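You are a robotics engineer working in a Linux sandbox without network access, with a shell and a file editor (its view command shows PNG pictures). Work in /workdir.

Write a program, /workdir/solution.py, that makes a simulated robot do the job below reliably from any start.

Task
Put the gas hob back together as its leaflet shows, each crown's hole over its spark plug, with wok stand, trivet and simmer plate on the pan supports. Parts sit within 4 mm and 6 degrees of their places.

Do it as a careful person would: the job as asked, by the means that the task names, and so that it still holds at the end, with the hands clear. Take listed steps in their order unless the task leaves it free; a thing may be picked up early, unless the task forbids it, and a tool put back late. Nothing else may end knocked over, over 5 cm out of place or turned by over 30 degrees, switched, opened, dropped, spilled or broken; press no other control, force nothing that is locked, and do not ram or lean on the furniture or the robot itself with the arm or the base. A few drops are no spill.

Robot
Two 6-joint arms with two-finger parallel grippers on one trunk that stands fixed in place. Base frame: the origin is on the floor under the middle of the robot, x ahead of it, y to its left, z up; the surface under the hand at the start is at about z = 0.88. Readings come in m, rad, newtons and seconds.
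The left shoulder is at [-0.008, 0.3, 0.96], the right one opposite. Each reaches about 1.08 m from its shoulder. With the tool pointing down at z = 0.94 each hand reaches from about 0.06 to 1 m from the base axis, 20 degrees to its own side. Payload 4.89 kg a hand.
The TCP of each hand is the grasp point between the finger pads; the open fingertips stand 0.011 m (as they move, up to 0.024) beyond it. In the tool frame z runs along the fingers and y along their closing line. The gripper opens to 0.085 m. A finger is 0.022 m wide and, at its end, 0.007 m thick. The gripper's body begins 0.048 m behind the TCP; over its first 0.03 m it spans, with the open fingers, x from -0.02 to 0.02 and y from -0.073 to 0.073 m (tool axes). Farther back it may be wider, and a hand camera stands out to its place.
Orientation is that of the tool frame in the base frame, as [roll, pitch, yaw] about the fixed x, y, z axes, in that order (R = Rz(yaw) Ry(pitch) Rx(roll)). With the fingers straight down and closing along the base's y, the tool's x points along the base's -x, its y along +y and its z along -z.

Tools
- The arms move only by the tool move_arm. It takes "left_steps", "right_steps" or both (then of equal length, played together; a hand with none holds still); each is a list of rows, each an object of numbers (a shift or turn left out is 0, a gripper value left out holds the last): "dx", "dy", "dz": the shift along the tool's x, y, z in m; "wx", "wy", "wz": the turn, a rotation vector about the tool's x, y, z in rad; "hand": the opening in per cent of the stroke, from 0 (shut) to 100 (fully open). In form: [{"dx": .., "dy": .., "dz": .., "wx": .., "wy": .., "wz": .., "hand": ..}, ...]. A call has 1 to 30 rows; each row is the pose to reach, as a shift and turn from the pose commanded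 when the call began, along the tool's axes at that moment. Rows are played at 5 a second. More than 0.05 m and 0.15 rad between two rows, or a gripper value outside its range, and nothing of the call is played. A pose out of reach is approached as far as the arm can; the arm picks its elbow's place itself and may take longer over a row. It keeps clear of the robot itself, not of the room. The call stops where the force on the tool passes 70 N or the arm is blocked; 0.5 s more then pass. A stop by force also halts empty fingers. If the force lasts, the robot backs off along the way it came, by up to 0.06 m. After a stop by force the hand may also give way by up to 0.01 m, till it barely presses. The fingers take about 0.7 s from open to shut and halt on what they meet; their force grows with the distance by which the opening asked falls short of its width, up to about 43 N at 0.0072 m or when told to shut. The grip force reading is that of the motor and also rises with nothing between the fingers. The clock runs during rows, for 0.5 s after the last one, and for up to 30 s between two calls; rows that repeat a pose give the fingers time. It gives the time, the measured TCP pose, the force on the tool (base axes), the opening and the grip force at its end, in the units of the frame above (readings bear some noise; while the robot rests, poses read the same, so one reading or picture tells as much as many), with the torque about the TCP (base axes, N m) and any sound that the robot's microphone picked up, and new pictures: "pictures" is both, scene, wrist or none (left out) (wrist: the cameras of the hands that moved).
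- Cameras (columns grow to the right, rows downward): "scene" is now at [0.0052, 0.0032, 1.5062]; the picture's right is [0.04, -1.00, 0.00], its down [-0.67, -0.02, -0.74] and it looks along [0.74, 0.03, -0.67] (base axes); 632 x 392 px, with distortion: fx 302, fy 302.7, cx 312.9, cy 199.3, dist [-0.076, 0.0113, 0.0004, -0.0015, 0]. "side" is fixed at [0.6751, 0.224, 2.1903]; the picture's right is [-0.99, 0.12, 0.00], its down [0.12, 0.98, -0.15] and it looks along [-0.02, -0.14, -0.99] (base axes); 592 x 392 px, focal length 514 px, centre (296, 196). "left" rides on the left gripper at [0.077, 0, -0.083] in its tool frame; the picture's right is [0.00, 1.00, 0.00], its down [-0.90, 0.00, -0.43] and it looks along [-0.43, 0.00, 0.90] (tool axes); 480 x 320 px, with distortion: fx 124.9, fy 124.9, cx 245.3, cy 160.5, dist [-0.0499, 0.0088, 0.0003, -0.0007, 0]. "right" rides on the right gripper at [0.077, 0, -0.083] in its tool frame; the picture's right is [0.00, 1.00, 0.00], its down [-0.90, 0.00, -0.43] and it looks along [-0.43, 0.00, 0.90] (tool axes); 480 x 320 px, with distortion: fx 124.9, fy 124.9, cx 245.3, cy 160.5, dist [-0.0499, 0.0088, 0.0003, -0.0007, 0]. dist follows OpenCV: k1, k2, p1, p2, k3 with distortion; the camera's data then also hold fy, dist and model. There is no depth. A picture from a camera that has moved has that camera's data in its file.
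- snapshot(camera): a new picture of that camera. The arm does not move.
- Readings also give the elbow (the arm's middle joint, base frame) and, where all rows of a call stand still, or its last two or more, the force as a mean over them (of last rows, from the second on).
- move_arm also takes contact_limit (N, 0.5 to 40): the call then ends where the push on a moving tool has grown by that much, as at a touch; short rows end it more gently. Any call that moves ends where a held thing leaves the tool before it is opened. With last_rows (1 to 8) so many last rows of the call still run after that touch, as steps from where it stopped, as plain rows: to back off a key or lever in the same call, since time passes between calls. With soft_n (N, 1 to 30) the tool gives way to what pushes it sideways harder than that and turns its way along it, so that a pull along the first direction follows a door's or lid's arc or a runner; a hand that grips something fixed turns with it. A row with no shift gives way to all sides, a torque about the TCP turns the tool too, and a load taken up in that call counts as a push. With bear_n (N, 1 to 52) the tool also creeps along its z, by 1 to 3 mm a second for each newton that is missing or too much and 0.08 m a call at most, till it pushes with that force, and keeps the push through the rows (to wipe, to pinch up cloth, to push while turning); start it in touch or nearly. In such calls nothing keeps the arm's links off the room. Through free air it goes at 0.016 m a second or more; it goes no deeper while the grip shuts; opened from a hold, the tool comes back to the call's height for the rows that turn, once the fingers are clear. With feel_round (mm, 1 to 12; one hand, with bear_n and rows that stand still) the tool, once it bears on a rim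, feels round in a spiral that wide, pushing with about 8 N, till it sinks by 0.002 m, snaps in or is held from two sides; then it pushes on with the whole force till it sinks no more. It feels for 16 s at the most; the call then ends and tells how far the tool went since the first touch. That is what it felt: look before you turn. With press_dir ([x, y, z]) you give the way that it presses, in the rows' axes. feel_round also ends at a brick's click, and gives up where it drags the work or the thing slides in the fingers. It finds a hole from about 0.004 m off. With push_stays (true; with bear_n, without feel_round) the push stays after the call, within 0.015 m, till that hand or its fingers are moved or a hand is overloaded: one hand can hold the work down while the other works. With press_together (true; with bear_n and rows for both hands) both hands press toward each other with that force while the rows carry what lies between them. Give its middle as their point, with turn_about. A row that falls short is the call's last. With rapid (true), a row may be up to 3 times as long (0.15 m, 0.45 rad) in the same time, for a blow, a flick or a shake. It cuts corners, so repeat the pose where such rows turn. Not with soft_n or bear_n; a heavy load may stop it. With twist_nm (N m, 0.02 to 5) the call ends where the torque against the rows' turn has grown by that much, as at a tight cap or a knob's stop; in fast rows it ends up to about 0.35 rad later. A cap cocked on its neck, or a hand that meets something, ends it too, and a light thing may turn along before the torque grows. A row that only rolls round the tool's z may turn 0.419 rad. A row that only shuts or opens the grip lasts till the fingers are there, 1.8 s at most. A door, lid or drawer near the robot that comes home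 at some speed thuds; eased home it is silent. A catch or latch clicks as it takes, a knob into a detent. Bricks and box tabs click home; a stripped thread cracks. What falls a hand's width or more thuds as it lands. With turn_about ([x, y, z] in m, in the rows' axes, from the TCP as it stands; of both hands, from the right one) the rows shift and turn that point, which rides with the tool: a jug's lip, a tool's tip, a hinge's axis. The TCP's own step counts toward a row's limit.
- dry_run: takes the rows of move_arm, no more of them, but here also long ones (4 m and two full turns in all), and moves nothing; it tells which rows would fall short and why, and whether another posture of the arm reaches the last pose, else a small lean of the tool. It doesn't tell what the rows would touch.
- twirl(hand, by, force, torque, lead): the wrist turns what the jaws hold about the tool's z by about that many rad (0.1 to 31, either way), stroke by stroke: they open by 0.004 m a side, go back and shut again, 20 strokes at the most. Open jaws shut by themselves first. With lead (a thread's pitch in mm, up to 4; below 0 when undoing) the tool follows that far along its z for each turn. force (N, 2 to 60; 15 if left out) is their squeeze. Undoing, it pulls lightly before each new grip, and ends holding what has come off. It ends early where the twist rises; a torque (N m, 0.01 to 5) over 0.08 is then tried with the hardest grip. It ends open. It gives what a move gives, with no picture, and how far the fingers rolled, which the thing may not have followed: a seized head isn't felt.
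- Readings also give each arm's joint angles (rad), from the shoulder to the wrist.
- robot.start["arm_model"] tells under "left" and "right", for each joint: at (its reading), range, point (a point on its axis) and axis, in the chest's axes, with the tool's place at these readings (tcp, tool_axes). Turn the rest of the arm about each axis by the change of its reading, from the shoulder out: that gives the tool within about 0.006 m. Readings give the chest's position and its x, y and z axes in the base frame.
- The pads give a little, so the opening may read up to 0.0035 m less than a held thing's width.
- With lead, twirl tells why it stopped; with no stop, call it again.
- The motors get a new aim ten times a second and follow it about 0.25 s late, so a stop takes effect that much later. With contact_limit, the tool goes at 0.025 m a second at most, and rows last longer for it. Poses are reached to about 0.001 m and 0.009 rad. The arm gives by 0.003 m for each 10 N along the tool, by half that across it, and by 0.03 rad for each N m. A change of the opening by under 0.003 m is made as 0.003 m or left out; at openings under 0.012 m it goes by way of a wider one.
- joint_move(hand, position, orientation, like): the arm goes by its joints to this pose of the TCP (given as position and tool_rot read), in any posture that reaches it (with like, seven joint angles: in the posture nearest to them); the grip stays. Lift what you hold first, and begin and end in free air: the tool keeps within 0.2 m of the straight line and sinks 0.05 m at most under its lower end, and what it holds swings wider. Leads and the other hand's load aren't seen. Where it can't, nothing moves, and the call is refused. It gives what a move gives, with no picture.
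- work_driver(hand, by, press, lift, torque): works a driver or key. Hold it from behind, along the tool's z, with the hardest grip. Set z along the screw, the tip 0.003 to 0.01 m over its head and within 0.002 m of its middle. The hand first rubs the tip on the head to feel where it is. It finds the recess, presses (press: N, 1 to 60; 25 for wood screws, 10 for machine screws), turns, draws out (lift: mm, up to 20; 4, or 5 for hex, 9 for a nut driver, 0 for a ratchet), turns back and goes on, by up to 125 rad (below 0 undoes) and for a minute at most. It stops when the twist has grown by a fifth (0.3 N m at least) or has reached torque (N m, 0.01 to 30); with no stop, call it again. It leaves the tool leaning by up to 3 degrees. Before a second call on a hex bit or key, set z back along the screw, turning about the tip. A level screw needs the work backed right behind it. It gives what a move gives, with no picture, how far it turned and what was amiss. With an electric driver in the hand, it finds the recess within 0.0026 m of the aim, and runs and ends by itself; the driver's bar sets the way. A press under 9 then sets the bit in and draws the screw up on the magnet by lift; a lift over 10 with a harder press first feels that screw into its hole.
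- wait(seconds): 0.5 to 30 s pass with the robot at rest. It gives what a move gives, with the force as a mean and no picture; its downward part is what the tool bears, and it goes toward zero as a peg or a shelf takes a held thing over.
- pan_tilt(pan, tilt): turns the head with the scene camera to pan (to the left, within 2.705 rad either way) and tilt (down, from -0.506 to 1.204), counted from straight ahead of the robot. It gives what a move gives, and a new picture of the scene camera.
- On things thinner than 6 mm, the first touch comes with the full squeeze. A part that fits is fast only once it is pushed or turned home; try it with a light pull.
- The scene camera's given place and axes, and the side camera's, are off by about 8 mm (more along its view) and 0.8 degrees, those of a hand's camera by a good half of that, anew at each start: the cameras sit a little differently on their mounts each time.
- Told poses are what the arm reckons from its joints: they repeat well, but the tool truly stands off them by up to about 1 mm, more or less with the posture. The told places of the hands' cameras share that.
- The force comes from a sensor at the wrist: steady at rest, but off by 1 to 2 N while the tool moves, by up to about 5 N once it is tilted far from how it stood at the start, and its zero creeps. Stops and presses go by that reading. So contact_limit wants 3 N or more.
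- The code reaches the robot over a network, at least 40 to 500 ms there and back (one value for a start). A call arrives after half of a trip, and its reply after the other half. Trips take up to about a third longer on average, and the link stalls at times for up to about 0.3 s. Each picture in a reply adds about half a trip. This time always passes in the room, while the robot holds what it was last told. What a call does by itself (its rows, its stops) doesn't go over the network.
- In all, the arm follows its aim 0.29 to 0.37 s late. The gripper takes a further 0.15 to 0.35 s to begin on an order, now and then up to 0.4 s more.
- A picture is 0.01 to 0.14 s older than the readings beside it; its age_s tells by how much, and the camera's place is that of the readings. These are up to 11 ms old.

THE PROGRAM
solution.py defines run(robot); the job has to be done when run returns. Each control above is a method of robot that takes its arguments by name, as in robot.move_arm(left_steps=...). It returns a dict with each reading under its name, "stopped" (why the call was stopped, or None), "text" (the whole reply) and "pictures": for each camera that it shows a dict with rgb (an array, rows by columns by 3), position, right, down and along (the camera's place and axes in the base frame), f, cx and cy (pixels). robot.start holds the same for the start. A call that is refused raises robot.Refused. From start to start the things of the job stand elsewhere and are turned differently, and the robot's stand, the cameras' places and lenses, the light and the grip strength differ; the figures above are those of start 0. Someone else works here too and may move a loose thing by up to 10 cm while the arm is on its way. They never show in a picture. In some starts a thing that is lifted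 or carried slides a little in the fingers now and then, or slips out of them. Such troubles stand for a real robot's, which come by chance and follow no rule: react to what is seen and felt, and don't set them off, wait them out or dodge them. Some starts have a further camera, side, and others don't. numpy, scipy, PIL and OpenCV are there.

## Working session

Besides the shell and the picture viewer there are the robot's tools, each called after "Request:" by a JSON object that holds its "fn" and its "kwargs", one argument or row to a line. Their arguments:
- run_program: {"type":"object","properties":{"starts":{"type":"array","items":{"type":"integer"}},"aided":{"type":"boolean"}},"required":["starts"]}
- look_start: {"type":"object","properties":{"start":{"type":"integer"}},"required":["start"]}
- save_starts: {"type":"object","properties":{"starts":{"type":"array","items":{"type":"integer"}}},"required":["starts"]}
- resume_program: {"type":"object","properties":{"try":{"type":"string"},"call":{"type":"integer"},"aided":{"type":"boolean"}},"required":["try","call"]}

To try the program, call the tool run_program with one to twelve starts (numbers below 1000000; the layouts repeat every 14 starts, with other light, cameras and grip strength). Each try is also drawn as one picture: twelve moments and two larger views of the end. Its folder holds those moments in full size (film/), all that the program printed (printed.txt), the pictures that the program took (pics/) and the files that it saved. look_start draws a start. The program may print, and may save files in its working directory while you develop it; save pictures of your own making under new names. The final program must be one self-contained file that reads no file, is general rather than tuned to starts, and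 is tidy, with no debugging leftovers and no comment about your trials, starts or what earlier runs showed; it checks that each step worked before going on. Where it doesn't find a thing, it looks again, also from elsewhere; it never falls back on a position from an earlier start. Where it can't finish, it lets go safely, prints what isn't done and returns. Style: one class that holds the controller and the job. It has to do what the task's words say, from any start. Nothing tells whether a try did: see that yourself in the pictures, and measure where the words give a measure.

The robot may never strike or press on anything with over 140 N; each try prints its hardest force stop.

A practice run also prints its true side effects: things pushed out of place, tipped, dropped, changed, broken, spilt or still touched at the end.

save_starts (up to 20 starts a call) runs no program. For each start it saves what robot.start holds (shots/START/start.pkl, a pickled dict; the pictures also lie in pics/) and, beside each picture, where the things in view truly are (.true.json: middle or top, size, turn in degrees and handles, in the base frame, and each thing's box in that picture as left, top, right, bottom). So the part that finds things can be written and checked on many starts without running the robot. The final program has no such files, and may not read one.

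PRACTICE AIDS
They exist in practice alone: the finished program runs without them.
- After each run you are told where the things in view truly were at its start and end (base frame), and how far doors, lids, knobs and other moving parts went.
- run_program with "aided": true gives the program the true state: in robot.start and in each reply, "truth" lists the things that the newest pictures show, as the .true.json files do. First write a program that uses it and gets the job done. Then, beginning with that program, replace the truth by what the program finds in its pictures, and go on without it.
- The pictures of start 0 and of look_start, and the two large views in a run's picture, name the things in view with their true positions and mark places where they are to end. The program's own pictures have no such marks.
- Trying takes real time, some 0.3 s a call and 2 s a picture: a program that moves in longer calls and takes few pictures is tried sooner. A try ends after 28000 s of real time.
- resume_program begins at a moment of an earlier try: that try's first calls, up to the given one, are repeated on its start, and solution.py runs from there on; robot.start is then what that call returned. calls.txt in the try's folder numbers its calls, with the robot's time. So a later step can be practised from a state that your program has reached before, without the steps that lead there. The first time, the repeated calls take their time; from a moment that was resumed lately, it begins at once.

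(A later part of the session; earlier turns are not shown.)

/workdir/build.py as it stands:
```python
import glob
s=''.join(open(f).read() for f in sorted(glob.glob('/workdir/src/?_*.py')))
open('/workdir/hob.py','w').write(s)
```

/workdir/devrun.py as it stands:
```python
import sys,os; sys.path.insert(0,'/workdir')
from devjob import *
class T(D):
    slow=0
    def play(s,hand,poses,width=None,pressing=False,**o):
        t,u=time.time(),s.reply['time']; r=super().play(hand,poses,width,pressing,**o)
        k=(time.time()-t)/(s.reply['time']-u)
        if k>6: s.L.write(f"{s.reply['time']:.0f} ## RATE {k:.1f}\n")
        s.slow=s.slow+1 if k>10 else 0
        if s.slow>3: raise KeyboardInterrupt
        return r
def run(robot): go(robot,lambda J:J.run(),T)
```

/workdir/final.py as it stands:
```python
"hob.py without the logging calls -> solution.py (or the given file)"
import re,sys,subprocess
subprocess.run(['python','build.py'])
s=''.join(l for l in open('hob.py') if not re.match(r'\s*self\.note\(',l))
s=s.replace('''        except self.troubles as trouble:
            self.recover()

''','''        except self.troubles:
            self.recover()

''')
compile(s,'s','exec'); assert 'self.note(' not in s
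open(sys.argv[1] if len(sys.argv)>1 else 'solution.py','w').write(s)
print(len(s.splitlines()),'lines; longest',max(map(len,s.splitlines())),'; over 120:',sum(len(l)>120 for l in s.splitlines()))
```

Request:
{"fn": "run_program", "kwargs": {
  "starts": [1013,1014,1015,1016,1017,1018,1019,1020,1021,1022],
  "aided": false
}}

```text
start 1013: the program ran to its end; ended at 1229 s after 428 calls; force stops 0; side effects: none; picture: runs/055_start1013/film.png
truly, at the start (base frame, m): medium burner crown middle [0.918, 0.26, 0.889], turned 97.0 degrees; medium burner cap middle [0.809, 0.088, 0.882], turned -90.0 degrees; wok burner crown middle [0.651, 0.408, 0.891], turned -82.0 degrees; wok centre cap middle [0.613, 0.21, 0.882], turned -90.0 degrees; wok burner ring middle [0.615, 0.122, 0.883], turned -90.0 degrees; large burner crown middle [0.795, 0.243, 0.889], turned -153.0 degrees; large burner cap middle [0.738, 0.137, 0.882], turned -90.0 degrees; small burner crown middle [0.545, 0.292, 0.89], turned -4.0 degrees; small burner cap middle [0.839, 0.148, 0.882], turned -90.0 degrees; left pan support middle [1.031, -0.13, 1.077], turned -89.0 degrees; right pan support middle [1.031, -0.411, 1.078], turned -90.0 degrees; wok stand middle [0.477, 0.415, 0.901], turned -88.0 degrees; brass trivet middle [0.46, 0.176, 0.888], turned -78.0 degrees; simmer plate middle [0.367, 0.281, 0.89], turned 146.0 degrees; medium burner knob middle [0.533, -0.24, 0.896], turned to 0.0 degrees (shut 0.0, open 270.0); hood fan switch middle [0.614, -0.176, 1.609], slid to 0.0 (shut 0.0, open 0.028)
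truly, at the end (base frame, m): medium burner crown middle [0.857, -0.089, 0.9], turned -27.0 degrees; medium burner cap middle [0.857, -0.089, 0.91], turned -90.0 degrees; wok burner crown middle [0.655, -0.077, 0.904], turned -88.0 degrees; wok centre cap middle [0.655, -0.078, 0.915], turned -90.0 degrees; wok burner ring middle [0.656, -0.076, 0.917], turned -90.0 degrees; large burner crown middle [0.853, -0.403, 0.9], turned -20.0 degrees; large burner cap middle [0.855, -0.402, 0.91], turned -96.0 degrees; small burner crown middle [0.655, -0.403, 0.897], turned -16.0 degrees; small burner cap middle [0.655, -0.403, 0.908], turned -90.0 degrees; left pan support middle [0.756, -0.119, 0.909], turned -90.0 degrees; right pan support middle [0.754, -0.402, 0.907], turned -90.0 degrees; wok stand middle [0.657, -0.071, 0.947], turned -90.0 degrees; brass trivet middle [0.655, -0.403, 0.933], turned -89.0 degrees; simmer plate middle [0.846, -0.394, 0.934], turned -89.0 degrees; large burner knob middle [0.533, -0.42, 0.896], turned to 0.0 degrees (shut 0.0, open 270.0); small burner knob middle [0.533, -0.36, 0.896], turned to 0.0 degrees (shut 0.0, open 270.0)
truly, parts that move: medium burner knob turns from 0 (shut) to 270 (open) degrees: 0 at the start, 0 to 0 on the way, 0 at the end; hood fan switch slides from 0 (shut) to 28 (open) mm: 0 at the start, 0 to 0 on the way, 0 at the end; large burner knob turns from 0 (shut) to 270 (open) degrees: 0 at the start, 0 to 0 on the way, 0 at the end; small burner knob turns from 0 (shut) to 270 (open) degrees: 0 at the start, 0 to 0 on the way, 0 at the end; wok burner knob turns from 0 (shut) to 270 (open) degrees: 0 at the start, 0 to 0 on the way, 0 at the end; top pan unit pan drawer slides from 0 (shut) to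 475 (open) mm: 0 at the start, 0 to 0 on the way, 0 at the end; gas cock turns from 90 (shut) to 0 (open) degrees: 90 at the start, 90 to 90 on the way, 90 at the end; kettle lid turns from 0 (shut) to 82 (open) degrees: -0 at the start, -0 to -0 on the way, -0 at the end
Setback with the simmer plate at 1051 s: the simmer plate is not in the fingers
The hob is back together.

start 1014: the program ran to its end; ended at 1446 s after 453 calls; force stops 0; side effects: none; picture: runs/055_start1014/film.png
truly, at the start (base frame, m): medium burner crown middle [0.918, 0.237, 0.889], turned -117.0 degrees; medium burner cap middle [0.809, 0.038, 0.882], turned -90.0 degrees; wok burner crown middle [0.673, 0.347, 0.891], turned -90.0 degrees; wok centre cap middle [0.613, 0.16, 0.882], turned -90.0 degrees; wok burner ring middle [0.615, 0.072, 0.883], turned -90.0 degrees; large burner crown middle [0.795, 0.193, 0.889], turned -153.0 degrees; large burner cap middle [0.738, 0.087, 0.882], turned -90.0 degrees; small burner crown middle [0.544, 0.208, 0.89], turned 4.0 degrees; small burner cap middle [0.839, 0.098, 0.882], turned -90.0 degrees; left pan support middle [1.031, -0.18, 1.077], turned -89.0 degrees; right pan support middle [1.031, -0.461, 1.078], turned -90.0 degrees; wok stand middle [0.377, 0.352, 0.901], turned -83.0 degrees; brass trivet middle [0.451, 0.118, 0.888], turned -91.0 degrees; simmer plate middle [0.376, 0.21, 0.89], turned 150.0 degrees; soap bar middle [0.66, 0.243, 0.893], turned -36.0 degrees
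truly, at the end (base frame, m): medium burner crown middle [0.857, -0.139, 0.9], turned -29.0 degrees; medium burner cap middle [0.857, -0.138, 0.91], turned -90.0 degrees; wok burner crown middle [0.656, -0.127, 0.904], turned -89.0 degrees; wok centre cap middle [0.656, -0.127, 0.915], turned -90.0 degrees; wok burner ring middle [0.656, -0.126, 0.916], turned -90.0 degrees; large burner crown middle [0.854, -0.453, 0.9], turned -18.0 degrees; large burner cap middle [0.854, -0.451, 0.91], turned -80.0 degrees; small burner crown middle [0.654, -0.452, 0.897], turned -15.0 degrees; small burner cap middle [0.654, -0.451, 0.908], turned -90.0 degrees; left pan support middle [0.756, -0.169, 0.909], turned -90.0 degrees; right pan support middle [0.756, -0.451, 0.907], turned -90.0 degrees; wok stand middle [0.658, -0.121, 0.947], turned -91.0 degrees; brass trivet middle [0.655, -0.452, 0.933], turned -90.0 degrees; simmer plate middle [0.846, -0.443, 0.934], turned -89.0 degrees; large burner knob middle [0.533, -0.47, 0.896], turned to 0.0 degrees (shut 0.0, open 270.0); small burner knob middle [0.533, -0.41, 0.896], turned to 0.0 degrees (shut 0.0, open 270.0)
truly, parts that move: large burner knob turns from 0 (shut) to 270 (open) degrees: 0 at the start, 0 to 0 on the way, 0 at the end; small burner knob turns from 0 (shut) to 270 (open) degrees: 0 at the start, 0 to 0 on the way, 0 at the end; medium burner knob turns from 0 (shut) to 270 (open) degrees: 0 at the start, 0 to 0 on the way, 0 at the end; wok burner knob turns from 0 (shut) to 270 (open) degrees: 0 at the start, 0 to 0 on the way, 0 at the end; top pan unit pan drawer slides from 0 (shut) to 475 (open) mm: 0 at the start, 0 to 0 on the way, 0 at the end; kettle lid turns from 0 (shut) to 82 (open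) degrees: -0 at the start, -0 to -0 on the way, -0 at the end
Setback with the large crown at 495 s: the large crown is not in the fingers
The hob is back together.

start 1015: the program ran to its end; ended at 1316 s after 475 calls; force stops 0; side effects: none; picture: runs/055_start1015/film.png
truly, at the start (base frame, m): medium burner crown middle [0.91, 0.279, 0.889], turned 3.0 degrees; medium burner cap middle [0.809, 0.088, 0.882], turned -90.0 degrees; wok burner crown middle [0.656, 0.42, 0.891], turned -95.0 degrees; wok centre cap middle [0.607, 0.211, 0.882], turned -92.0 degrees; wok burner ring middle [0.606, 0.122, 0.883], turned -92.0 degrees; large burner crown middle [0.795, 0.243, 0.889], turned -153.0 degrees; large burner cap middle [0.738, 0.137, 0.882], turned -90.0 degrees; small burner crown middle [0.552, 0.284, 0.89], turned -15.0 degrees; small burner cap middle [0.839, 0.148, 0.882], turned -90.0 degrees; left pan support middle [1.031, -0.13, 1.077], turned -89.0 degrees; right pan support middle [1.031, -0.411, 1.078], turned -90.0 degrees; wok stand middle [0.424, 0.396, 0.901], turned -91.0 degrees; brass trivet middle [0.438, 0.147, 0.888], turned -95.0 degrees; simmer plate middle [0.393, 0.259, 0.89], turned 160.0 degrees; medium burner knob middle [0.533, -0.24, 0.896], turned to 0.0 degrees (shut 0.0, open 270.0); wok burner knob middle [0.533, -0.3, 0.896], turned to 0.0 degrees (shut 0.0, open 270.0)
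truly, at the end (base frame, m): medium burner crown middle [0.857, -0.089, 0.9], turned -28.0 degrees; medium burner cap middle [0.856, -0.088, 0.91], turned -90.0 degrees; wok burner crown middle [0.655, -0.078, 0.904], turned -88.0 degrees; wok centre cap middle [0.655, -0.079, 0.915], turned -90.0 degrees; wok burner ring middle [0.656, -0.078, 0.916], turned -91.0 degrees; large burner crown middle [0.853, -0.403, 0.9], turned -20.0 degrees; large burner cap middle [0.855, -0.401, 0.91], turned -97.0 degrees; small burner crown middle [0.654, -0.402, 0.897], turned -16.0 degrees; small burner cap middle [0.654, -0.403, 0.908], turned -90.0 degrees; left pan support middle [0.755, -0.119, 0.909], turned -90.0 degrees; right pan support middle [0.756, -0.402, 0.907], turned -90.0 degrees; wok stand middle [0.658, -0.071, 0.947], turned -91.0 degrees; brass trivet middle [0.654, -0.402, 0.933], turned -90.0 degrees; simmer plate middle [0.846, -0.394, 0.934], turned -89.0 degrees; large burner knob middle [0.533, -0.42, 0.896], turned to 0.0 degrees (shut 0.0, open 270.0); small burner knob middle [0.533, -0.36, 0.896], turned to 0.0 degrees (shut 0.0, open 270.0)
truly, parts that move: medium burner knob turns from 0 (shut) to 270 (open) degrees: 0 at the start, 0 to 0 on the way, 0 at the end; wok burner knob turns from 0 (shut) to 270 (open) degrees: 0 at the start, 0 to 0 on the way, 0 at the end; large burner knob turns from 0 (shut) to 270 (open) degrees: 0 at the start, 0 to 0 on the way, 0 at the end; small burner knob turns from 0 (shut) to 270 (open) degrees: 0 at the start, 0 to 0 on the way, 0 at the end; top pan unit pan drawer slides from 0 (shut) to 475 (open) mm: 0 at the start, 0 to 0 on the way, 0 at the end; gas cock turns from 90 (shut) to 0 (open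) degrees: 90 at the start, 90 to 90 on the way, 90 at the end; kettle lid turns from 0 (shut) to 82 (open) degrees: -0 at the start, -0 to -0 on the way, -0 at the end; kettle switch turns from 0 (shut) to 14 (open) degrees: 0 at the start, 0 to 0 on the way, 0 at the end
Setback with the medium crown at 274 s: the medium crown does not go down
Setback with the wok cap at 594 s: the wok cap is not in the fingers
The hob is back together.

start 1016: the program ran to its end; ended at 1294 s after 395 calls; force stops 0; side effects: none; picture: runs/055_start1016/film.png
truly, at the start (base frame, m): medium burner crown middle [0.921, 0.173, 0.889], turned 114.0 degrees; medium burner cap middle [0.809, -0.062, 0.882], turned -90.0 degrees; wok burner crown middle [0.673, 0.247, 0.891], turned -90.0 degrees; wok centre cap middle [0.541, 0.272, 0.882], turned -73.0 degrees; wok burner ring middle [0.608, -0.02, 0.883], turned -92.0 degrees; large burner crown middle [0.808, 0.095, 0.889], turned -162.0 degrees; large burner cap middle [0.738, -0.013, 0.882], turned -90.0 degrees; small burner crown middle [0.531, 0.151, 0.89], turned 0.0 degrees; small burner cap middle [0.839, -0.002, 0.882], turned -90.0 degrees; left pan support middle [1.031, -0.28, 1.077], turned -89.0 degrees; right pan support middle [1.031, -0.561, 1.078], turned -90.0 degrees; wok stand middle [0.406, 0.244, 0.901], turned -92.0 degrees; brass trivet middle [0.44, 0.002, 0.888], turned -91.0 degrees; simmer plate middle [0.369, 0.091, 0.89], turned 134.0 degrees; medium burner knob middle [0.533, -0.39, 0.896], turned to 0.0 degrees (shut 0.0, open 270.0); wok burner knob middle [0.533, -0.45, 0.896], turned to 0.0 degrees (shut 0.0, open 270.0)
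truly, at the end (base frame, m): medium burner crown middle [0.856, -0.24, 0.9], turned -28.0 degrees; medium burner cap middle [0.856, -0.24, 0.91], turned -90.0 degrees; wok burner crown middle [0.655, -0.227, 0.904], turned -86.0 degrees; wok centre cap middle [0.655, -0.227, 0.915], turned -72.0 degrees; wok burner ring middle [0.656, -0.227, 0.916], turned -93.0 degrees; large burner crown middle [0.853, -0.552, 0.9], turned -20.0 degrees; large burner cap middle [0.855, -0.552, 0.91], turned -97.0 degrees; small burner crown middle [0.654, -0.553, 0.897], turned -16.0 degrees; small burner cap middle [0.654, -0.553, 0.908], turned -91.0 degrees; left pan support middle [0.756, -0.269, 0.909], turned -90.0 degrees; right pan support middle [0.755, -0.552, 0.907], turned -90.0 degrees; wok stand middle [0.658, -0.221, 0.947], turned -90.0 degrees; brass trivet middle [0.654, -0.553, 0.933], turned -89.0 degrees; simmer plate middle [0.846, -0.543, 0.934], turned -89.0 degrees; large burner knob middle [0.533, -0.57, 0.896], turned to 0.0 degrees (shut 0.0, open 270.0); small burner knob middle [0.533, -0.51, 0.896], turned to 0.0 degrees (shut 0.0, open 270.0)
truly, parts that move: medium burner knob turns from 0 (shut) to 270 (open) degrees: 0 at the start, 0 to 0 on the way, 0 at the end; wok burner knob turns from 0 (shut) to 270 (open) degrees: 0 at the start, 0 to 0 on the way, 0 at the end; large burner knob turns from 0 (shut) to 270 (open) degrees: 0 at the start, 0 to 0 on the way, 0 at the end; small burner knob turns from 0 (shut) to 270 (open) degrees: 0 at the start, 0 to 0 on the way, 0 at the end; top pan unit pan drawer slides from 0 (shut) to 475 (open) mm: 0 at the start, 0 to 0 on the way, 0 at the end; gas cock turns from 90 (shut) to 0 (open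) degrees: 90 at the start, 90 to 90 on the way, 90 at the end; kettle lid turns from 0 (shut) to 82 (open) degrees: -0 at the start, -0 to -0 on the way, -0 at the end
The hob is back together.

start 1017: the program ran to its end; ended at 1009 s after 374 calls; force stops 0; side effects: none; picture: runs/055_start1017/film.png
truly, at the start (base frame, m): medium burner crown middle [0.898, -0.476, 0.889], turned 47.0 degrees; medium burner cap middle [0.705, -0.51, 0.882], turned -135.0 degrees; wok burner crown middle [0.849, -0.167, 0.891], turned -136.0 degrees; wok centre cap middle [0.764, -0.09, 0.882], turned 25.0 degrees; wok burner ring middle [0.592, -0.348, 0.883], turned -135.0 degrees; large burner crown middle [0.809, -0.392, 0.889], turned 158.0 degrees; large burner cap middle [0.689, -0.425, 0.882], turned -135.0 degrees; small burner crown middle [0.658, -0.219, 0.89], turned -43.0 degrees; small burner cap middle [0.769, -0.488, 0.882], turned -135.0 degrees; left pan support middle [0.709, -0.821, 1.077], turned -134.0 degrees; right pan support middle [0.51, -1.019, 1.078], turned -135.0 degrees; wok stand middle [0.622, 0.031, 0.901], turned -136.0 degrees; brass trivet middle [0.518, -0.21, 0.888], turned -139.0 degrees; simmer plate middle [0.519, -0.093, 0.89], turned 108.0 degrees; hood fan switch middle [0.38, -0.558, 1.609], slid to 0.0 (shut 0.0, open 0.028); hood light switch middle [0.31, -0.629, 1.609], slid to 0.0 (shut 0.0, open 0.028)
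truly, at the end (base frame, m): medium burner crown middle [0.614, -0.668, 0.9], turned -74.0 degrees; medium burner cap middle [0.614, -0.669, 0.91], turned -135.0 degrees; wok burner crown middle [0.482, -0.518, 0.904], turned -134.0 degrees; wok centre cap middle [0.481, -0.518, 0.915], turned 24.0 degrees; wok burner ring middle [0.482, -0.518, 0.916], turned -134.0 degrees; large burner crown middle [0.39, -0.888, 0.9], turned -65.0 degrees; large burner cap middle [0.393, -0.888, 0.91], turned -135.0 degrees; small burner crown middle [0.25, -0.747, 0.897], turned -61.0 degrees; small burner cap middle [0.249, -0.747, 0.908], turned -135.0 degrees; left pan support middle [0.522, -0.618, 0.909], turned -135.0 degrees; right pan support middle [0.322, -0.819, 0.907], turned -135.0 degrees; wok stand middle [0.486, -0.515, 0.947], turned -135.0 degrees; brass trivet middle [0.251, -0.748, 0.933], turned -135.0 degrees; simmer plate middle [0.393, -0.877, 0.934], turned -134.0 degrees; medium burner knob middle [0.278, -0.547, 0.896], turned to 0.0 degrees (shut 0.0, open 270.0); wok burner knob middle [0.236, -0.589, 0.896], turned to 0.0 degrees (shut 0.0, open 270.0)
truly, parts that move: hood fan switch slides from 0 (shut) to 28 (open) mm: 0 at the start, 0 to 0 on the way, 0 at the end; hood light switch slides from 0 (shut) to 28 (open) mm: 0 at the start, 0 to 0 on the way, 0 at the end; medium burner knob turns from 0 (shut) to 270 (open) degrees: 0 at the start, 0 to 0 on the way, 0 at the end; wok burner knob turns from 0 (shut) to 270 (open) degrees: 0 at the start, 0 to 0 on the way, 0 at the end; top pan unit pan drawer slides from 0 (shut) to 475 (open) mm: 0 at the start, 0 to 0 on the way, 0 at the end; large burner knob turns from 0 (shut) to 270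 (open) degrees: 0 at the start, 0 to 0 on the way, 0 at the end; small burner knob turns from 0 (shut) to 270 (open) degrees: 0 at the start, 0 to 0 on the way, 0 at the end; kettle lid turns from 0 (shut) to 82 (open) degrees: -0 at the start, -0 to -0 on the way, -0 at the end
The hob is back together.

start 1018: the program ran to its end; ended at 1292 s after 447 calls; force stops 0; side effects: none; picture: runs/055_start1018/film.png
truly, at the start (base frame, m): medium burner crown middle [0.918, 0.195, 0.889], turned 89.0 degrees; medium burner cap middle [0.809, 0.038, 0.882], turned -90.0 degrees; wok burner crown middle [0.673, 0.347, 0.891], turned -90.0 degrees; wok centre cap middle [0.529, 0.383, 0.882], turned 31.0 degrees; wok burner ring middle [0.609, 0.086, 0.883], turned -93.0 degrees; large burner crown middle [0.795, 0.193, 0.889], turned -153.0 degrees; large burner cap middle [0.738, 0.087, 0.882], turned -90.0 degrees; small burner crown middle [0.555, 0.237, 0.89], turned 25.0 degrees; small burner cap middle [0.839, 0.098, 0.882], turned -90.0 degrees; left pan support middle [1.031, -0.18, 1.077], turned -89.0 degrees; right pan support middle [1.031, -0.461, 1.078], turned -90.0 degrees; wok stand middle [0.38, 0.353, 0.901], turned -78.0 degrees; brass trivet middle [0.468, 0.101, 0.888], turned -99.0 degrees; simmer plate middle [0.392, 0.2, 0.89], turned 117.0 degrees; soap bar middle [0.66, 0.243, 0.893], turned -36.0 degrees; medium burner knob middle [0.533, -0.29, 0.896], turned to 0.0 degrees (shut 0.0, open 270.0)
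truly, at the end (base frame, m): medium burner crown middle [0.856, -0.139, 0.9], turned -28.0 degrees; medium burner cap middle [0.857, -0.14, 0.91], turned -90.0 degrees; wok burner crown middle [0.655, -0.127, 0.904], turned -89.0 degrees; wok centre cap middle [0.655, -0.127, 0.916], turned 31.0 degrees; wok burner ring middle [0.655, -0.127, 0.916], turned -93.0 degrees; large burner crown middle [0.853, -0.453, 0.9], turned -18.0 degrees; large burner cap middle [0.853, -0.452, 0.91], turned -80.0 degrees; small burner crown middle [0.654, -0.453, 0.897], turned -16.0 degrees; small burner cap middle [0.653, -0.453, 0.908], turned -90.0 degrees; left pan support middle [0.755, -0.169, 0.909], turned -91.0 degrees; right pan support middle [0.755, -0.453, 0.907], turned -90.0 degrees; wok stand middle [0.657, -0.12, 0.947], turned -91.0 degrees; brass trivet middle [0.654, -0.452, 0.933], turned -89.0 degrees; simmer plate middle [0.844, -0.445, 0.934], turned -90.0 degrees; large burner knob middle [0.533, -0.47, 0.896], turned to 0.0 degrees (shut 0.0, open 270.0); small burner knob middle [0.533, -0.41, 0.896], turned to 0.0 degrees (shut 0.0, open 270.0)
truly, parts that move: medium burner knob turns from 0 (shut) to 270 (open) degrees: 0 at the start, 0 to 0 on the way, 0 at the end; large burner knob turns from 0 (shut) to 270 (open) degrees: 0 at the start, 0 to 0 on the way, 0 at the end; small burner knob turns from 0 (shut) to 270 (open) degrees: 0 at the start, 0 to 0 on the way, 0 at the end; wok burner knob turns from 0 (shut) to 270 (open) degrees: 0 at the start, 0 to 0 on the way, 0 at the end; top pan unit pan drawer slides from 0 (shut) to 475 (open) mm: 0 at the start, 0 to 0 on the way, 0 at the end; gas cock turns from 90 (shut) to 0 (open)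 degrees: 90 at the start, 90 to 90 on the way, 90 at the end; kettle switch turns from 0 (shut) to 14 (open) degrees: 0 at the start, 0 to 0 on the way, 0 at the end
Setback with the medium crown at 449 s: the medium crown does not go down
Setback with the trivet at 1115 s: the trivet is not in the fingers
The hob is back together.

start 1019: the program ran to its end; ended at 1485 s after 517 calls; force stops 0; side effects: none; picture: runs/055_start1019/film.png
truly, at the start (base frame, m): medium burner crown middle [0.911, 0.251, 0.889], turned -14.0 degrees; medium burner cap middle [0.809, 0.088, 0.882], turned -90.0 degrees; wok burner crown middle [0.664, 0.414, 0.891], turned -92.0 degrees; wok centre cap middle [0.541, 0.36, 0.882], turned -41.0 degrees; wok burner ring middle [0.587, 0.13, 0.883], turned -100.0 degrees; large burner crown middle [0.795, 0.243, 0.889], turned -153.0 degrees; large burner cap middle [0.738, 0.137, 0.882], turned -90.0 degrees; small burner crown middle [0.531, 0.285, 0.89], turned -3.0 degrees; small burner cap middle [0.839, 0.148, 0.882], turned -90.0 degrees; left pan support middle [1.031, -0.13, 1.077], turned -89.0 degrees; right pan support middle [1.031, -0.411, 1.078], turned -90.0 degrees; wok stand middle [0.41, 0.42, 0.901], turned -90.0 degrees; brass trivet middle [0.422, 0.19, 0.888], turned -55.0 degrees; simmer plate middle [0.358, 0.292, 0.89], turned 142.0 degrees; medium burner knob middle [0.533, -0.24, 0.896], turned to 0.0 degrees (shut 0.0, open 270.0); wok burner knob middle [0.533, -0.3, 0.896], turned to 0.0 degrees (shut 0.0, open 270.0)
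truly, at the end (base frame, m): medium burner crown middle [0.856, -0.089, 0.9], turned -28.0 degrees; medium burner cap middle [0.856, -0.089, 0.91], turned -90.0 degrees; wok burner crown middle [0.656, -0.076, 0.904], turned -88.0 degrees; wok centre cap middle [0.655, -0.077, 0.915], turned -40.0 degrees; wok burner ring middle [0.655, -0.076, 0.916], turned -100.0 degrees; large burner crown middle [0.853, -0.403, 0.9], turned -20.0 degrees; large burner cap middle [0.854, -0.402, 0.91], turned -96.0 degrees; small burner crown middle [0.654, -0.402, 0.897], turned -16.0 degrees; small burner cap middle [0.653, -0.403, 0.908], turned -90.0 degrees; left pan support middle [0.755, -0.118, 0.909], turned -90.0 degrees; right pan support middle [0.755, -0.402, 0.907], turned -90.0 degrees; wok stand middle [0.657, -0.071, 0.947], turned -91.0 degrees; brass trivet middle [0.655, -0.403, 0.933], turned -90.0 degrees; simmer plate middle [0.846, -0.394, 0.934], turned -89.0 degrees; large burner knob middle [0.533, -0.42, 0.896], turned to 0.0 degrees (shut 0.0, open 270.0); small burner knob middle [0.533, -0.36, 0.896], turned to 0.0 degrees (shut 0.0, open 270.0)
truly, parts that move: medium burner knob turns from 0 (shut) to 270 (open) degrees: 0 at the start, 0 to 0 on the way, 0 at the end; wok burner knob turns from 0 (shut) to 270 (open) degrees: 0 at the start, 0 to 0 on the way, 0 at the end; large burner knob turns from 0 (shut) to 270 (open) degrees: 0 at the start, 0 to 0 on the way, 0 at the end; small burner knob turns from 0 (shut) to 270 (open) degrees: 0 at the start, 0 to 0 on the way, 0 at the end; top pan unit pan drawer slides from 0 (shut) to 475 (open) mm: 0 at the start, 0 to 0 on the way, 0 at the end; gas cock turns from 90 (shut) to 0 (open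) degrees: 90 at the start, 90 to 90 on the way, 90 at the end; kettle lid turns from 0 (shut) to 82 (open) degrees: -0 at the start, -0 to -0 on the way, -0 at the end; kettle switch turns from 0 (shut) to 14 (open) degrees: 0 at the start, 0 to 0 on the way, 0 at the end
Setback with the wok crown at 107 s: the wok crown is not in the fingers
Setback with the simmer plate at 1112 s: the simmer plate is not in the fingers
Setback with the simmer plate at 1367 s: the simmer plate is not in the fingers
Setback with the simmer plate at 1407 s: the simmer plate is not in the fingers
The hob is back together.

start 1020: the program ran to its end; ended at 1146 s after 433 calls; force stops 0; side effects: none; picture: runs/055_start1020/film.png
truly, at the start (base frame, m): medium burner crown middle [0.921, -0.469, 0.889], turned -113.0 degrees; medium burner cap middle [0.705, -0.51, 0.882], turned -135.0 degrees; wok burner crown middle [0.827, -0.195, 0.891], turned -135.0 degrees; wok centre cap middle [0.744, -0.087, 0.882], turned 145.0 degrees; wok burner ring middle [0.592, -0.348, 0.883], turned -135.0 degrees; large burner crown middle [0.805, -0.39, 0.889], turned 162.0 degrees; large burner cap middle [0.689, -0.425, 0.882], turned -135.0 degrees; small burner crown middle [0.671, -0.176, 0.89], turned -30.0 degrees; small burner cap middle [0.769, -0.488, 0.882], turned -135.0 degrees; left pan support middle [0.709, -0.821, 1.077], turned -134.0 degrees; right pan support middle [0.51, -1.019, 1.078], turned -135.0 degrees; wok stand middle [0.638, 0.007, 0.901], turned -132.0 degrees; brass trivet middle [0.528, -0.208, 0.888], turned -129.0 degrees; simmer plate middle [0.511, -0.095, 0.89], turned 87.0 degrees; hood fan switch middle [0.38, -0.558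, 1.609], slid to 0.0 (shut 0.0, open 0.028); hood light switch middle [0.31, -0.629, 1.609], slid to 0.0 (shut 0.0, open 0.028)
truly, at the end (base frame, m): medium burner crown middle [0.613, -0.668, 0.9], turned -72.0 degrees; medium burner cap middle [0.613, -0.669, 0.91], turned -134.0 degrees; wok burner crown middle [0.479, -0.517, 0.904], turned -134.0 degrees; wok centre cap middle [0.479, -0.517, 0.916], turned 144.0 degrees; wok burner ring middle [0.48, -0.517, 0.917], turned -136.0 degrees; large burner crown middle [0.39, -0.889, 0.9], turned -65.0 degrees; large burner cap middle [0.392, -0.889, 0.91], turned -131.0 degrees; small burner crown middle [0.249, -0.747, 0.897], turned -61.0 degrees; small burner cap middle [0.249, -0.748, 0.908], turned -135.0 degrees; left pan support middle [0.522, -0.618, 0.909], turned -135.0 degrees; right pan support middle [0.321, -0.819, 0.907], turned -135.0 degrees; wok stand middle [0.485, -0.515, 0.947], turned -136.0 degrees; brass trivet middle [0.25, -0.748, 0.933], turned -136.0 degrees; simmer plate middle [0.392, -0.877, 0.934], turned -134.0 degrees; medium burner knob middle [0.278, -0.547, 0.896], turned to 0.0 degrees (shut 0.0, open 270.0); wok burner knob middle [0.236, -0.589, 0.896], turned to 0.0 degrees (shut 0.0, open 270.0)
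truly, parts that move: hood fan switch slides from 0 (shut) to 28 (open) mm: 0 at the start, 0 to 0 on the way, 0 at the end; hood light switch slides from 0 (shut) to 28 (open) mm: 0 at the start, 0 to 0 on the way, 0 at the end; medium burner knob turns from 0 (shut) to 270 (open) degrees: 0 at the start, 0 to 0 on the way, 0 at the end; wok burner knob turns from 0 (shut) to 270 (open) degrees: 0 at the start, 0 to 0 on the way, 0 at the end; large burner knob turns from 0 (shut) to 270 (open) degrees: 0 at the start, 0 to 0 on the way, 0 at the end; small burner knob turns from 0 (shut) to 270 (open) degrees: 0 at the start, 0 to 0 on the way, 0 at the end; top pan unit pan drawer slides from 0 (shut) to 475 (open) mm: 0 at the start, 0 to 0 on the way, 0 at the end; gas cock turns from 90 (shut) to 0 (open) degrees: 90 at the start, 90 to 90 on the way, 90 at the end
Setback with the large crown at 254 s: stopped in row 4 (right hand): the held thing left the tool; the commanded pose is now the measured one
Setback with the simmer plate at 932 s: the simmer plate is not in the fingers
Setback with the wok stand at 1019 s: the wok stand is not in the fingers
The hob is back together.

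start 1021: the program ran to its end; ended at 1419 s after 485 calls; force stops 0; side effects: none; picture: runs/055_start1021/film.png
truly, at the start (base frame, m): medium burner crown middle [0.914, 0.243, 0.889], turned 96.0 degrees; medium burner cap middle [0.809, 0.038, 0.882], turned -90.0 degrees; wok burner crown middle [0.602, 0.382, 0.891], turned -92.0 degrees; wok centre cap middle [0.608, 0.153, 0.882], turned -90.0 degrees; wok burner ring middle [0.611, 0.065, 0.883], turned -90.0 degrees; large burner crown middle [0.795, 0.193, 0.889], turned -153.0 degrees; large burner cap middle [0.738, 0.087, 0.882], turned -90.0 degrees; small burner crown middle [0.564, 0.261, 0.89], turned 37.0 degrees; small burner cap middle [0.839, 0.098, 0.882], turned -90.0 degrees; left pan support middle [1.031, -0.18, 1.077], turned -89.0 degrees; right pan support middle [1.031, -0.461, 1.078], turned -90.0 degrees; wok stand middle [0.384, 0.348, 0.901], turned -101.0 degrees; brass trivet middle [0.472, 0.133, 0.888], turned -92.0 degrees; simmer plate middle [0.367, 0.197, 0.89], turned 135.0 degrees; soap bar middle [0.66, 0.243, 0.893], turned -36.0 degrees
truly, at the end (base frame, m): medium burner crown middle [0.856, -0.14, 0.9], turned -29.0 degrees; medium burner cap middle [0.856, -0.139, 0.91], turned -90.0 degrees; wok burner crown middle [0.655, -0.127, 0.904], turned -89.0 degrees; wok centre cap middle [0.654, -0.127, 0.916], turned -90.0 degrees; wok burner ring middle [0.655, -0.126, 0.917], turned -89.0 degrees; large burner crown middle [0.854, -0.453, 0.9], turned -19.0 degrees; large burner cap middle [0.854, -0.451, 0.91], turned -80.0 degrees; small burner crown middle [0.653, -0.452, 0.897], turned -16.0 degrees; small burner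 cap middle [0.654, -0.452, 0.908], turned -90.0 degrees; left pan support middle [0.756, -0.168, 0.909], turned -91.0 degrees; right pan support middle [0.754, -0.452, 0.907], turned -90.0 degrees; wok stand middle [0.657, -0.121, 0.947], turned -90.0 degrees; brass trivet middle [0.653, -0.452, 0.933], turned -89.0 degrees; simmer plate middle [0.845, -0.443, 0.934], turned -89.0 degrees; large burner knob middle [0.533, -0.47, 0.896], turned to 0.0 degrees (shut 0.0, open 270.0); small burner knob middle [0.533, -0.41, 0.896], turned to 0.0 degrees (shut 0.0, open 270.0)
truly, parts that move: large burner knob turns from 0 (shut) to 270 (open) degrees: 0 at the start, 0 to 0 on the way, 0 at the end; small burner knob turns from 0 (shut) to 270 (open) degrees: 0 at the start, 0 to 0 on the way, 0 at the end; medium burner knob turns from 0 (shut) to 270 (open) degrees: 0 at the start, 0 to 0 on the way, 0 at the end; wok burner knob turns from 0 (shut) to 270 (open) degrees: 0 at the start, 0 to 0 on the way, 0 at the end; top pan unit pan drawer slides from 0 (shut) to 475 (open) mm: 0 at the start, 0 to 0 on the way, 0 at the end; gas cock turns from 90 (shut) to 0 (open) degrees: 90 at the start, 90 to 90 on the way, 90 at the end; kettle lid turns from 0 (shut) to 82 (open) degrees: -0 at the start, -0 to -0 on the way, -0 at the end
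Setback with the wok crown at 110 s: the wok crown is not in the fingers
Setback with the simmer plate at 1284 s: the simmer plate is not in the fingers
The hob is back together.

start 1022: the program ran to its end; ended at 1434 s after 486 calls; force stops 0; side effects: none; picture: runs/055_start1022/film.png
truly, at the start (base frame, m): medium burner crown middle [0.909, 0.172, 0.889], turned 86.0 degrees; medium burner cap middle [0.809, -0.062, 0.882], turned -90.0 degrees; wok burner crown middle [0.665, 0.255, 0.891], turned -98.0 degrees; wok centre cap middle [0.613, 0.06, 0.882], turned -90.0 degrees; wok burner ring middle [0.615, -0.028, 0.883], turned -90.0 degrees; large burner crown middle [0.795, 0.093, 0.889], turned -153.0 degrees; large burner cap middle [0.738, -0.013, 0.882], turned -90.0 degrees; small burner crown middle [0.536, 0.148, 0.89], turned -10.0 degrees; small burner cap middle [0.839, -0.002, 0.882], turned -90.0 degrees; left pan support middle [1.031, -0.28, 1.077], turned -89.0 degrees; right pan support middle [1.031, -0.561, 1.078], turned -90.0 degrees; wok stand middle [0.4, 0.252, 0.901], turned -77.0 degrees; brass trivet middle [0.454, 0.015, 0.888], turned -93.0 degrees; simmer plate middle [0.364, 0.103, 0.89], turned 133.0 degrees; medium burner knob middle [0.533, -0.39, 0.896], turned to 0.0 degrees (shut 0.0, open 270.0); wok burner knob middle [0.533, -0.45, 0.896], turned to 0.0 degrees (shut 0.0, open 270.0)
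truly, at the end (base frame, m): medium burner crown middle [0.857, -0.239, 0.9], turned -28.0 degrees; medium burner cap middle [0.857, -0.239, 0.91], turned -90.0 degrees; wok burner crown middle [0.656, -0.227, 0.904], turned -88.0 degrees; wok centre cap middle [0.655, -0.227, 0.916], turned -90.0 degrees; wok burner ring middle [0.656, -0.226, 0.917], turned -89.0 degrees; large burner crown middle [0.854, -0.553, 0.9], turned -19.0 degrees; large burner cap middle [0.855, -0.551, 0.91], turned -81.0 degrees; small burner crown middle [0.654, -0.552, 0.897], turned -16.0 degrees; small burner cap middle [0.655, -0.553, 0.908], turned -90.0 degrees; left pan support middle [0.755, -0.267, 0.909], turned -90.0 degrees; right pan support middle [0.756, -0.552, 0.907], turned -90.0 degrees; wok stand middle [0.657, -0.22, 0.947], turned -91.0 degrees; brass trivet middle [0.655, -0.552, 0.933], turned 180.0 degrees; simmer plate middle [0.847, -0.543, 0.934], turned -89.0 degrees; large burner knob middle [0.533, -0.57, 0.896], turned to 0.0 degrees (shut 0.0, open 270.0); small burner knob middle [0.533, -0.51, 0.896], turned to 0.0 degrees (shut 0.0, open 270.0)
truly, parts that move: medium burner knob turns from 0 (shut) to 270 (open) degrees: 0 at the start, 0 to 0 on the way, 0 at the end; wok burner knob turns from 0 (shut) to 270 (open) degrees: 0 at the start, 0 to 0 on the way, 0 at the end; large burner knob turns from 0 (shut) to 270 (open) degrees: 0 at the start, 0 to 0 on the way, 0 at the end; small burner knob turns from 0 (shut) to 270 (open) degrees: 0 at the start, 0 to 0 on the way, 0 at the end; top pan unit pan drawer slides from 0 (shut) to 475 (open) mm: 0 at the start, 0 to 0 on the way, 0 at the end; gas cock turns from 90 (shut) to 0 (open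) degrees: 90 at the start, 90 to 90 on the way, 90 at the end
Setback with the small crown at 142 s: the small crown is not in the fingers
Setback with the large cap at 691 s: the large cap is not in the fingers
Setback with the large cap at 749 s: the large cap is not in the fingers
Setback with the trivet at 1188 s: the trivet is not in the fingers
Setback with the trivet at 1350 s: the trivet is not in the fingers
The hob is back together.
```

View /workdir/runs/055_start1022/film.png

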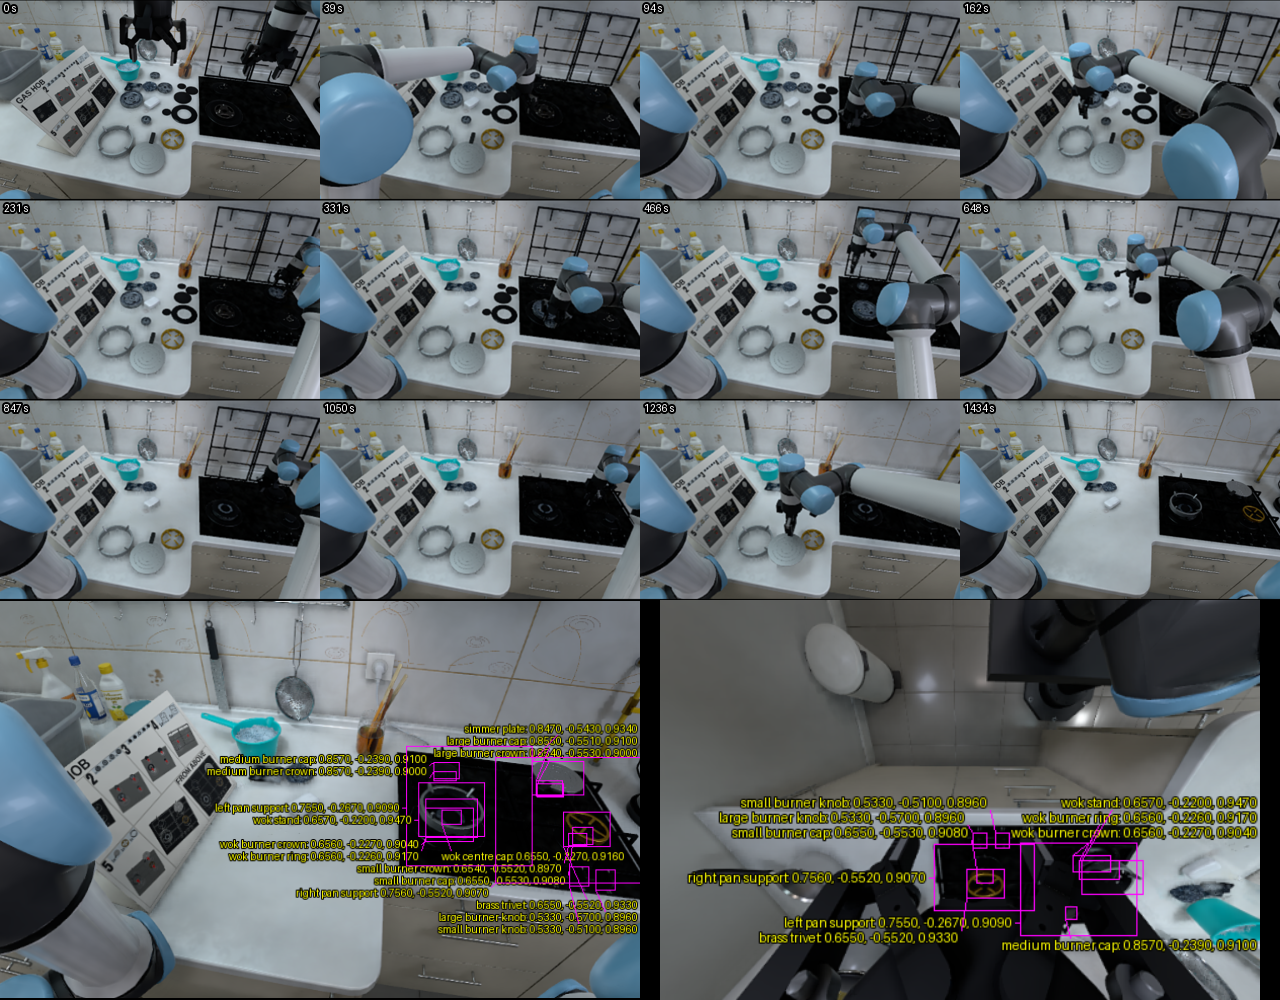

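View /workdir/runs/055_start1019/film.png

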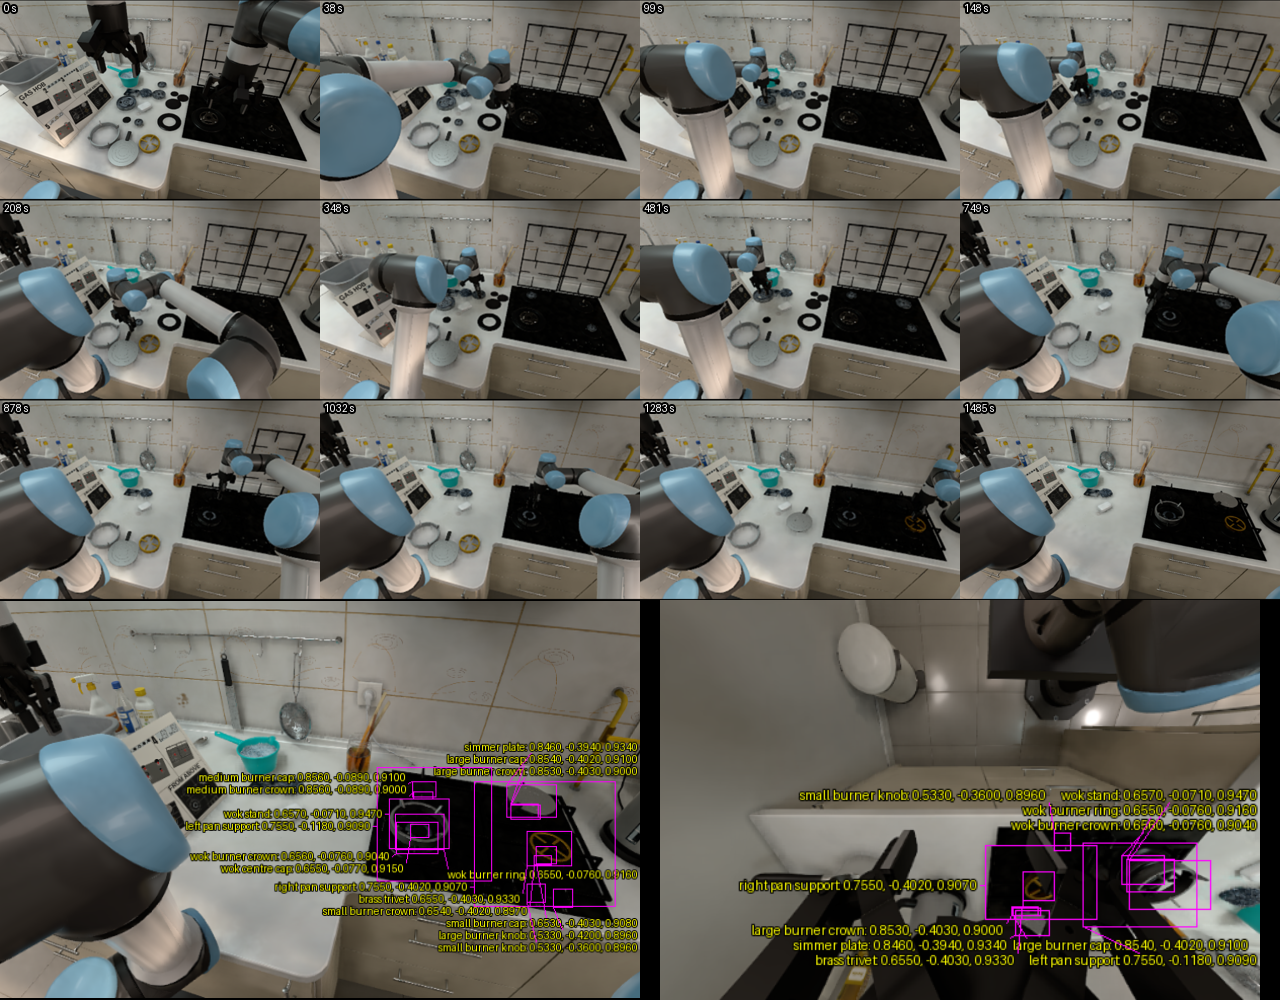

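```bash
cd /workdir; ls runs/055_start1022 runs/055_start1022/film; awk '$0 ~ /./' runs/055_start1022/calls.txt | sed -n '235,275p' | cut -c1-220
```

```text
runs/055_start1022:
calls.txt
film
film.png
pics
printed.txt
solution.py

runs/055_start1022/film:
00_0s.png
01_39s.png
02_94s.png
03_162s.png
04_231s.png
05_331s.png
06_466s.png
07_648s.png
08_847s.png
09_1050s.png
10_1236s.png
11_1434s.png
235 713.2 s move_arm
236 717.9 s move_arm
237 720.7 s move_arm
238 722.0 s move_arm
239 724.2 s move_arm
240 726.3 s move_arm
241 727.8 s move_arm
242 730.2 s move_arm
243 734.5 s move_arm
244 739.0 s move_arm
245 740.6 s move_arm
246 743.0 s move_arm
247 745.3 s move_arm
248 748.6 s move_arm
249 750.3 s move_arm
250 752.3 s move_arm
251 753.9 s move_arm
252 758.4 s move_arm
253 763.1 s move_arm
254 765.7 s move_arm
255 767.7 s move_arm
256 769.2 s move_arm
257 772.1 s move_arm
258 777.1 s move_arm
259 779.6 s move_arm
260 780.9 s move_arm
261 783.0 s move_arm
262 785.0 s move_arm
263 786.6 s move_arm
264 789.0 s move_arm
265 793.4 s move_arm
266 797.8 s move_arm
267 799.4 s move_arm
268 801.8 s move_arm
269 804.1 s move_arm
270 807.4 s move_arm
271 812.8 s move_arm
272 817.4 s move_arm
273 819.0 s move_arm
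274 822.0 s move_arm
275 824.2 s move_arm
```

```bash
cd /workdir && python build.py && cp devrun.py solution.py && cat devjob.py rep2.py
```

```text
from dev import *
import inspect, traceback, warnings, time
warnings.simplefilter('ignore')
def f(v,k=1e3,d=1): return '('+' '.join(f'{x*k:.{d}f}' for x in v)+')'
class D(HobJob):
    cap=1750
    def __init__(s,robot):
        super().__init__(robot); s.V={}; s.T={}; s.cur=None; s.L=open('log.txt','w',buffering=1); s.t0=time.time()
    def where(s):
        return '/'.join([x.function for x in inspect.stack(0) if x.filename.endswith('hob.py') and x.function not in('play','follow','move','fit_all','carry','run','<listcomp>','look_down','work','attempt','hover','carry_large_cap','fit_support')][::-1][-3:])
    def tr(s,name,hand=None):
        t={t['name']:t for t in s.reply.get('truth',[]) if 'size' in t}.get(tn(name))
        if not t: return '-'
        c=s.K(t['centre']); y=t['yaw']-np.degrees(s.kyaw)
        return f"{f(c)} y{y:.0f} t{t['tilt']}"
    def K(s,c):
        if not hasattr(s,'kyaw'):
            import lib; s.n=int(os.getcwd().split('start')[-1])%14; s.KR,s.Kt=lib.toK(s.n); s.kyaw=np.arctan2(s.KR[1,0],s.KR[0,0])
        return s.KR.T@(np.array(c)-s.Kt)-[.7305,-.39,.88]
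    def note(s,*a):
        txt=' '.join(f(x,1) if isinstance(x,np.ndarray) else f'{x:.2f}' if isinstance(x,(float,np.floating)) else str(x) for x in a)
        s.L.write(f"{s.reply['time']:.0f} ## {txt} | {s.tr(s.cur) if s.cur else ''}\n")
    def play(s,hand,poses,width=None,pressing=False,**o):
        if time.time()-s.t0>240+4*s.reply['time']: raise KeyboardInterrupt
        r=super().play(hand,poses,width,pressing,**o); p,R=s.pose(hand)
        s.L.write(f"{s.reply['time']:.0f} {hand[0]} {s.where()} {f(p)} dz{(p[2]-poses[-1][0][2])*1e3:.1f} w{s.width(hand)*1e3:.1f} F{f(s.wrench(hand)[0],1,0)} {s.tr(s.cur) if s.cur else ''} {'FEEL '+s.reply['text'].split(chr(10))[0][:90] if 'feel_round' in o else ''}{'TOUCH' if r and 'changed by' in r else r or ''}{' SHORT' if not r and np.linalg.norm(p-poses[-1][0])>.006 else ''}\n")
        return r
    def view(s,name):
        v=super().view(name); v.truth={t['name']:t for t in s.reply.get('truth',[]) if 'size' in t}; v.time=s.reply['time']; s.V[f"{len(s.V):03d} {s.cur} {s.where()}"]=pack(v); return v
    def attempt(s,step,part):
        if s.reply['time']>s.cap: raise KeyboardInterrupt
        s.cur=part.name; s.note('CARRY',part.name,part.place*1e3 if part.place is not None else ''); r=super().attempt(step,part); s.dump(); return r
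    def take(s,part,w):
        s.note('take',w.hand,'cost',w.cost*1e3,'lean',np.degrees(np.arccos(min(1,-w.axes[2,2]))),'seen',part.place*1e3,part.angle/DEG,'to',w.goal*1e3,w.turn/DEG); return super().take(part,w)
    def search_astray(s,part,views,middle):
        r=super().search_astray(part,views,middle); t=views[0].truth.get(tn(part.name))
        s.H=getattr(s,'H',[]); s.H.append(dict(name=part.name,keys=[k for k in s.V][-len(views):],middle=middle,truth=t,state={k:(p.place,p.done) for k,p in s.parts.items()},sup=[x.done for x in s.supports])); pickle.dump(s.H,open('hunts.pkl','wb'))
        return r
    def fit_glass(s,h,V):
        e=super().fit_glass(h,V); a=s.arms[h]; s.note('cal',h,len(V),e,s.K(a.origin)*1e3,(a.yaw-s.kyaw)/DEG); return e
    def dump(s):
        s.note('real',time.time()-s.t0,time.process_time()); pickle.dump(dict(arms=s.arms,views=s.V,heights=s.heights),open('data.pkl','wb'))
def go(robot,body,cls=D):
    J=cls(robot)
    try: body(J)
    except KeyboardInterrupt: print('CAP',[t.name for t in (*J.parts.values(),*J.supports) if not t.done])
    except Exception: print(traceback.format_exc()[-700:])
    finally: J.dump()
def quick(J,hand):
    "skip the survey: places from the saved truth"
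    import t13
    J.find_hob(); J.K([0,0,0]); O=t13.setup(J.n); J.heights=O.heights
    for k,P in J.parts.items(): P.place,P.angle=O.parts[k].place,O.parts[k].angle
    J.use(hand)
"compact log: rep2.py RUN START [t0 t1] [all]"
import sys,re
L=open(f'/workdir/runs/{int(sys.argv[1]):03d}_start{sys.argv[2]}/log.txt').read().splitlines()
a,b=(int(sys.argv[3]),int(sys.argv[4])) if len(sys.argv)>4 else (0,1e9); last=None
for l in L:
    if not a<=int(l.split()[0])<=b or '## real' in l: continue
    if 'all' in sys.argv or '##' in l and '## take' not in l and '## cal' not in l:
        l=re.sub(r'(\d)\.\d(?=[ )])',r'\1',l.replace('## ','')) if 'all' not in sys.argv else l.replace('## ','')
        l=re.sub(r'; the commanded pose.*?one| \((right|left) hand\)','',l); print(l[:170])
```

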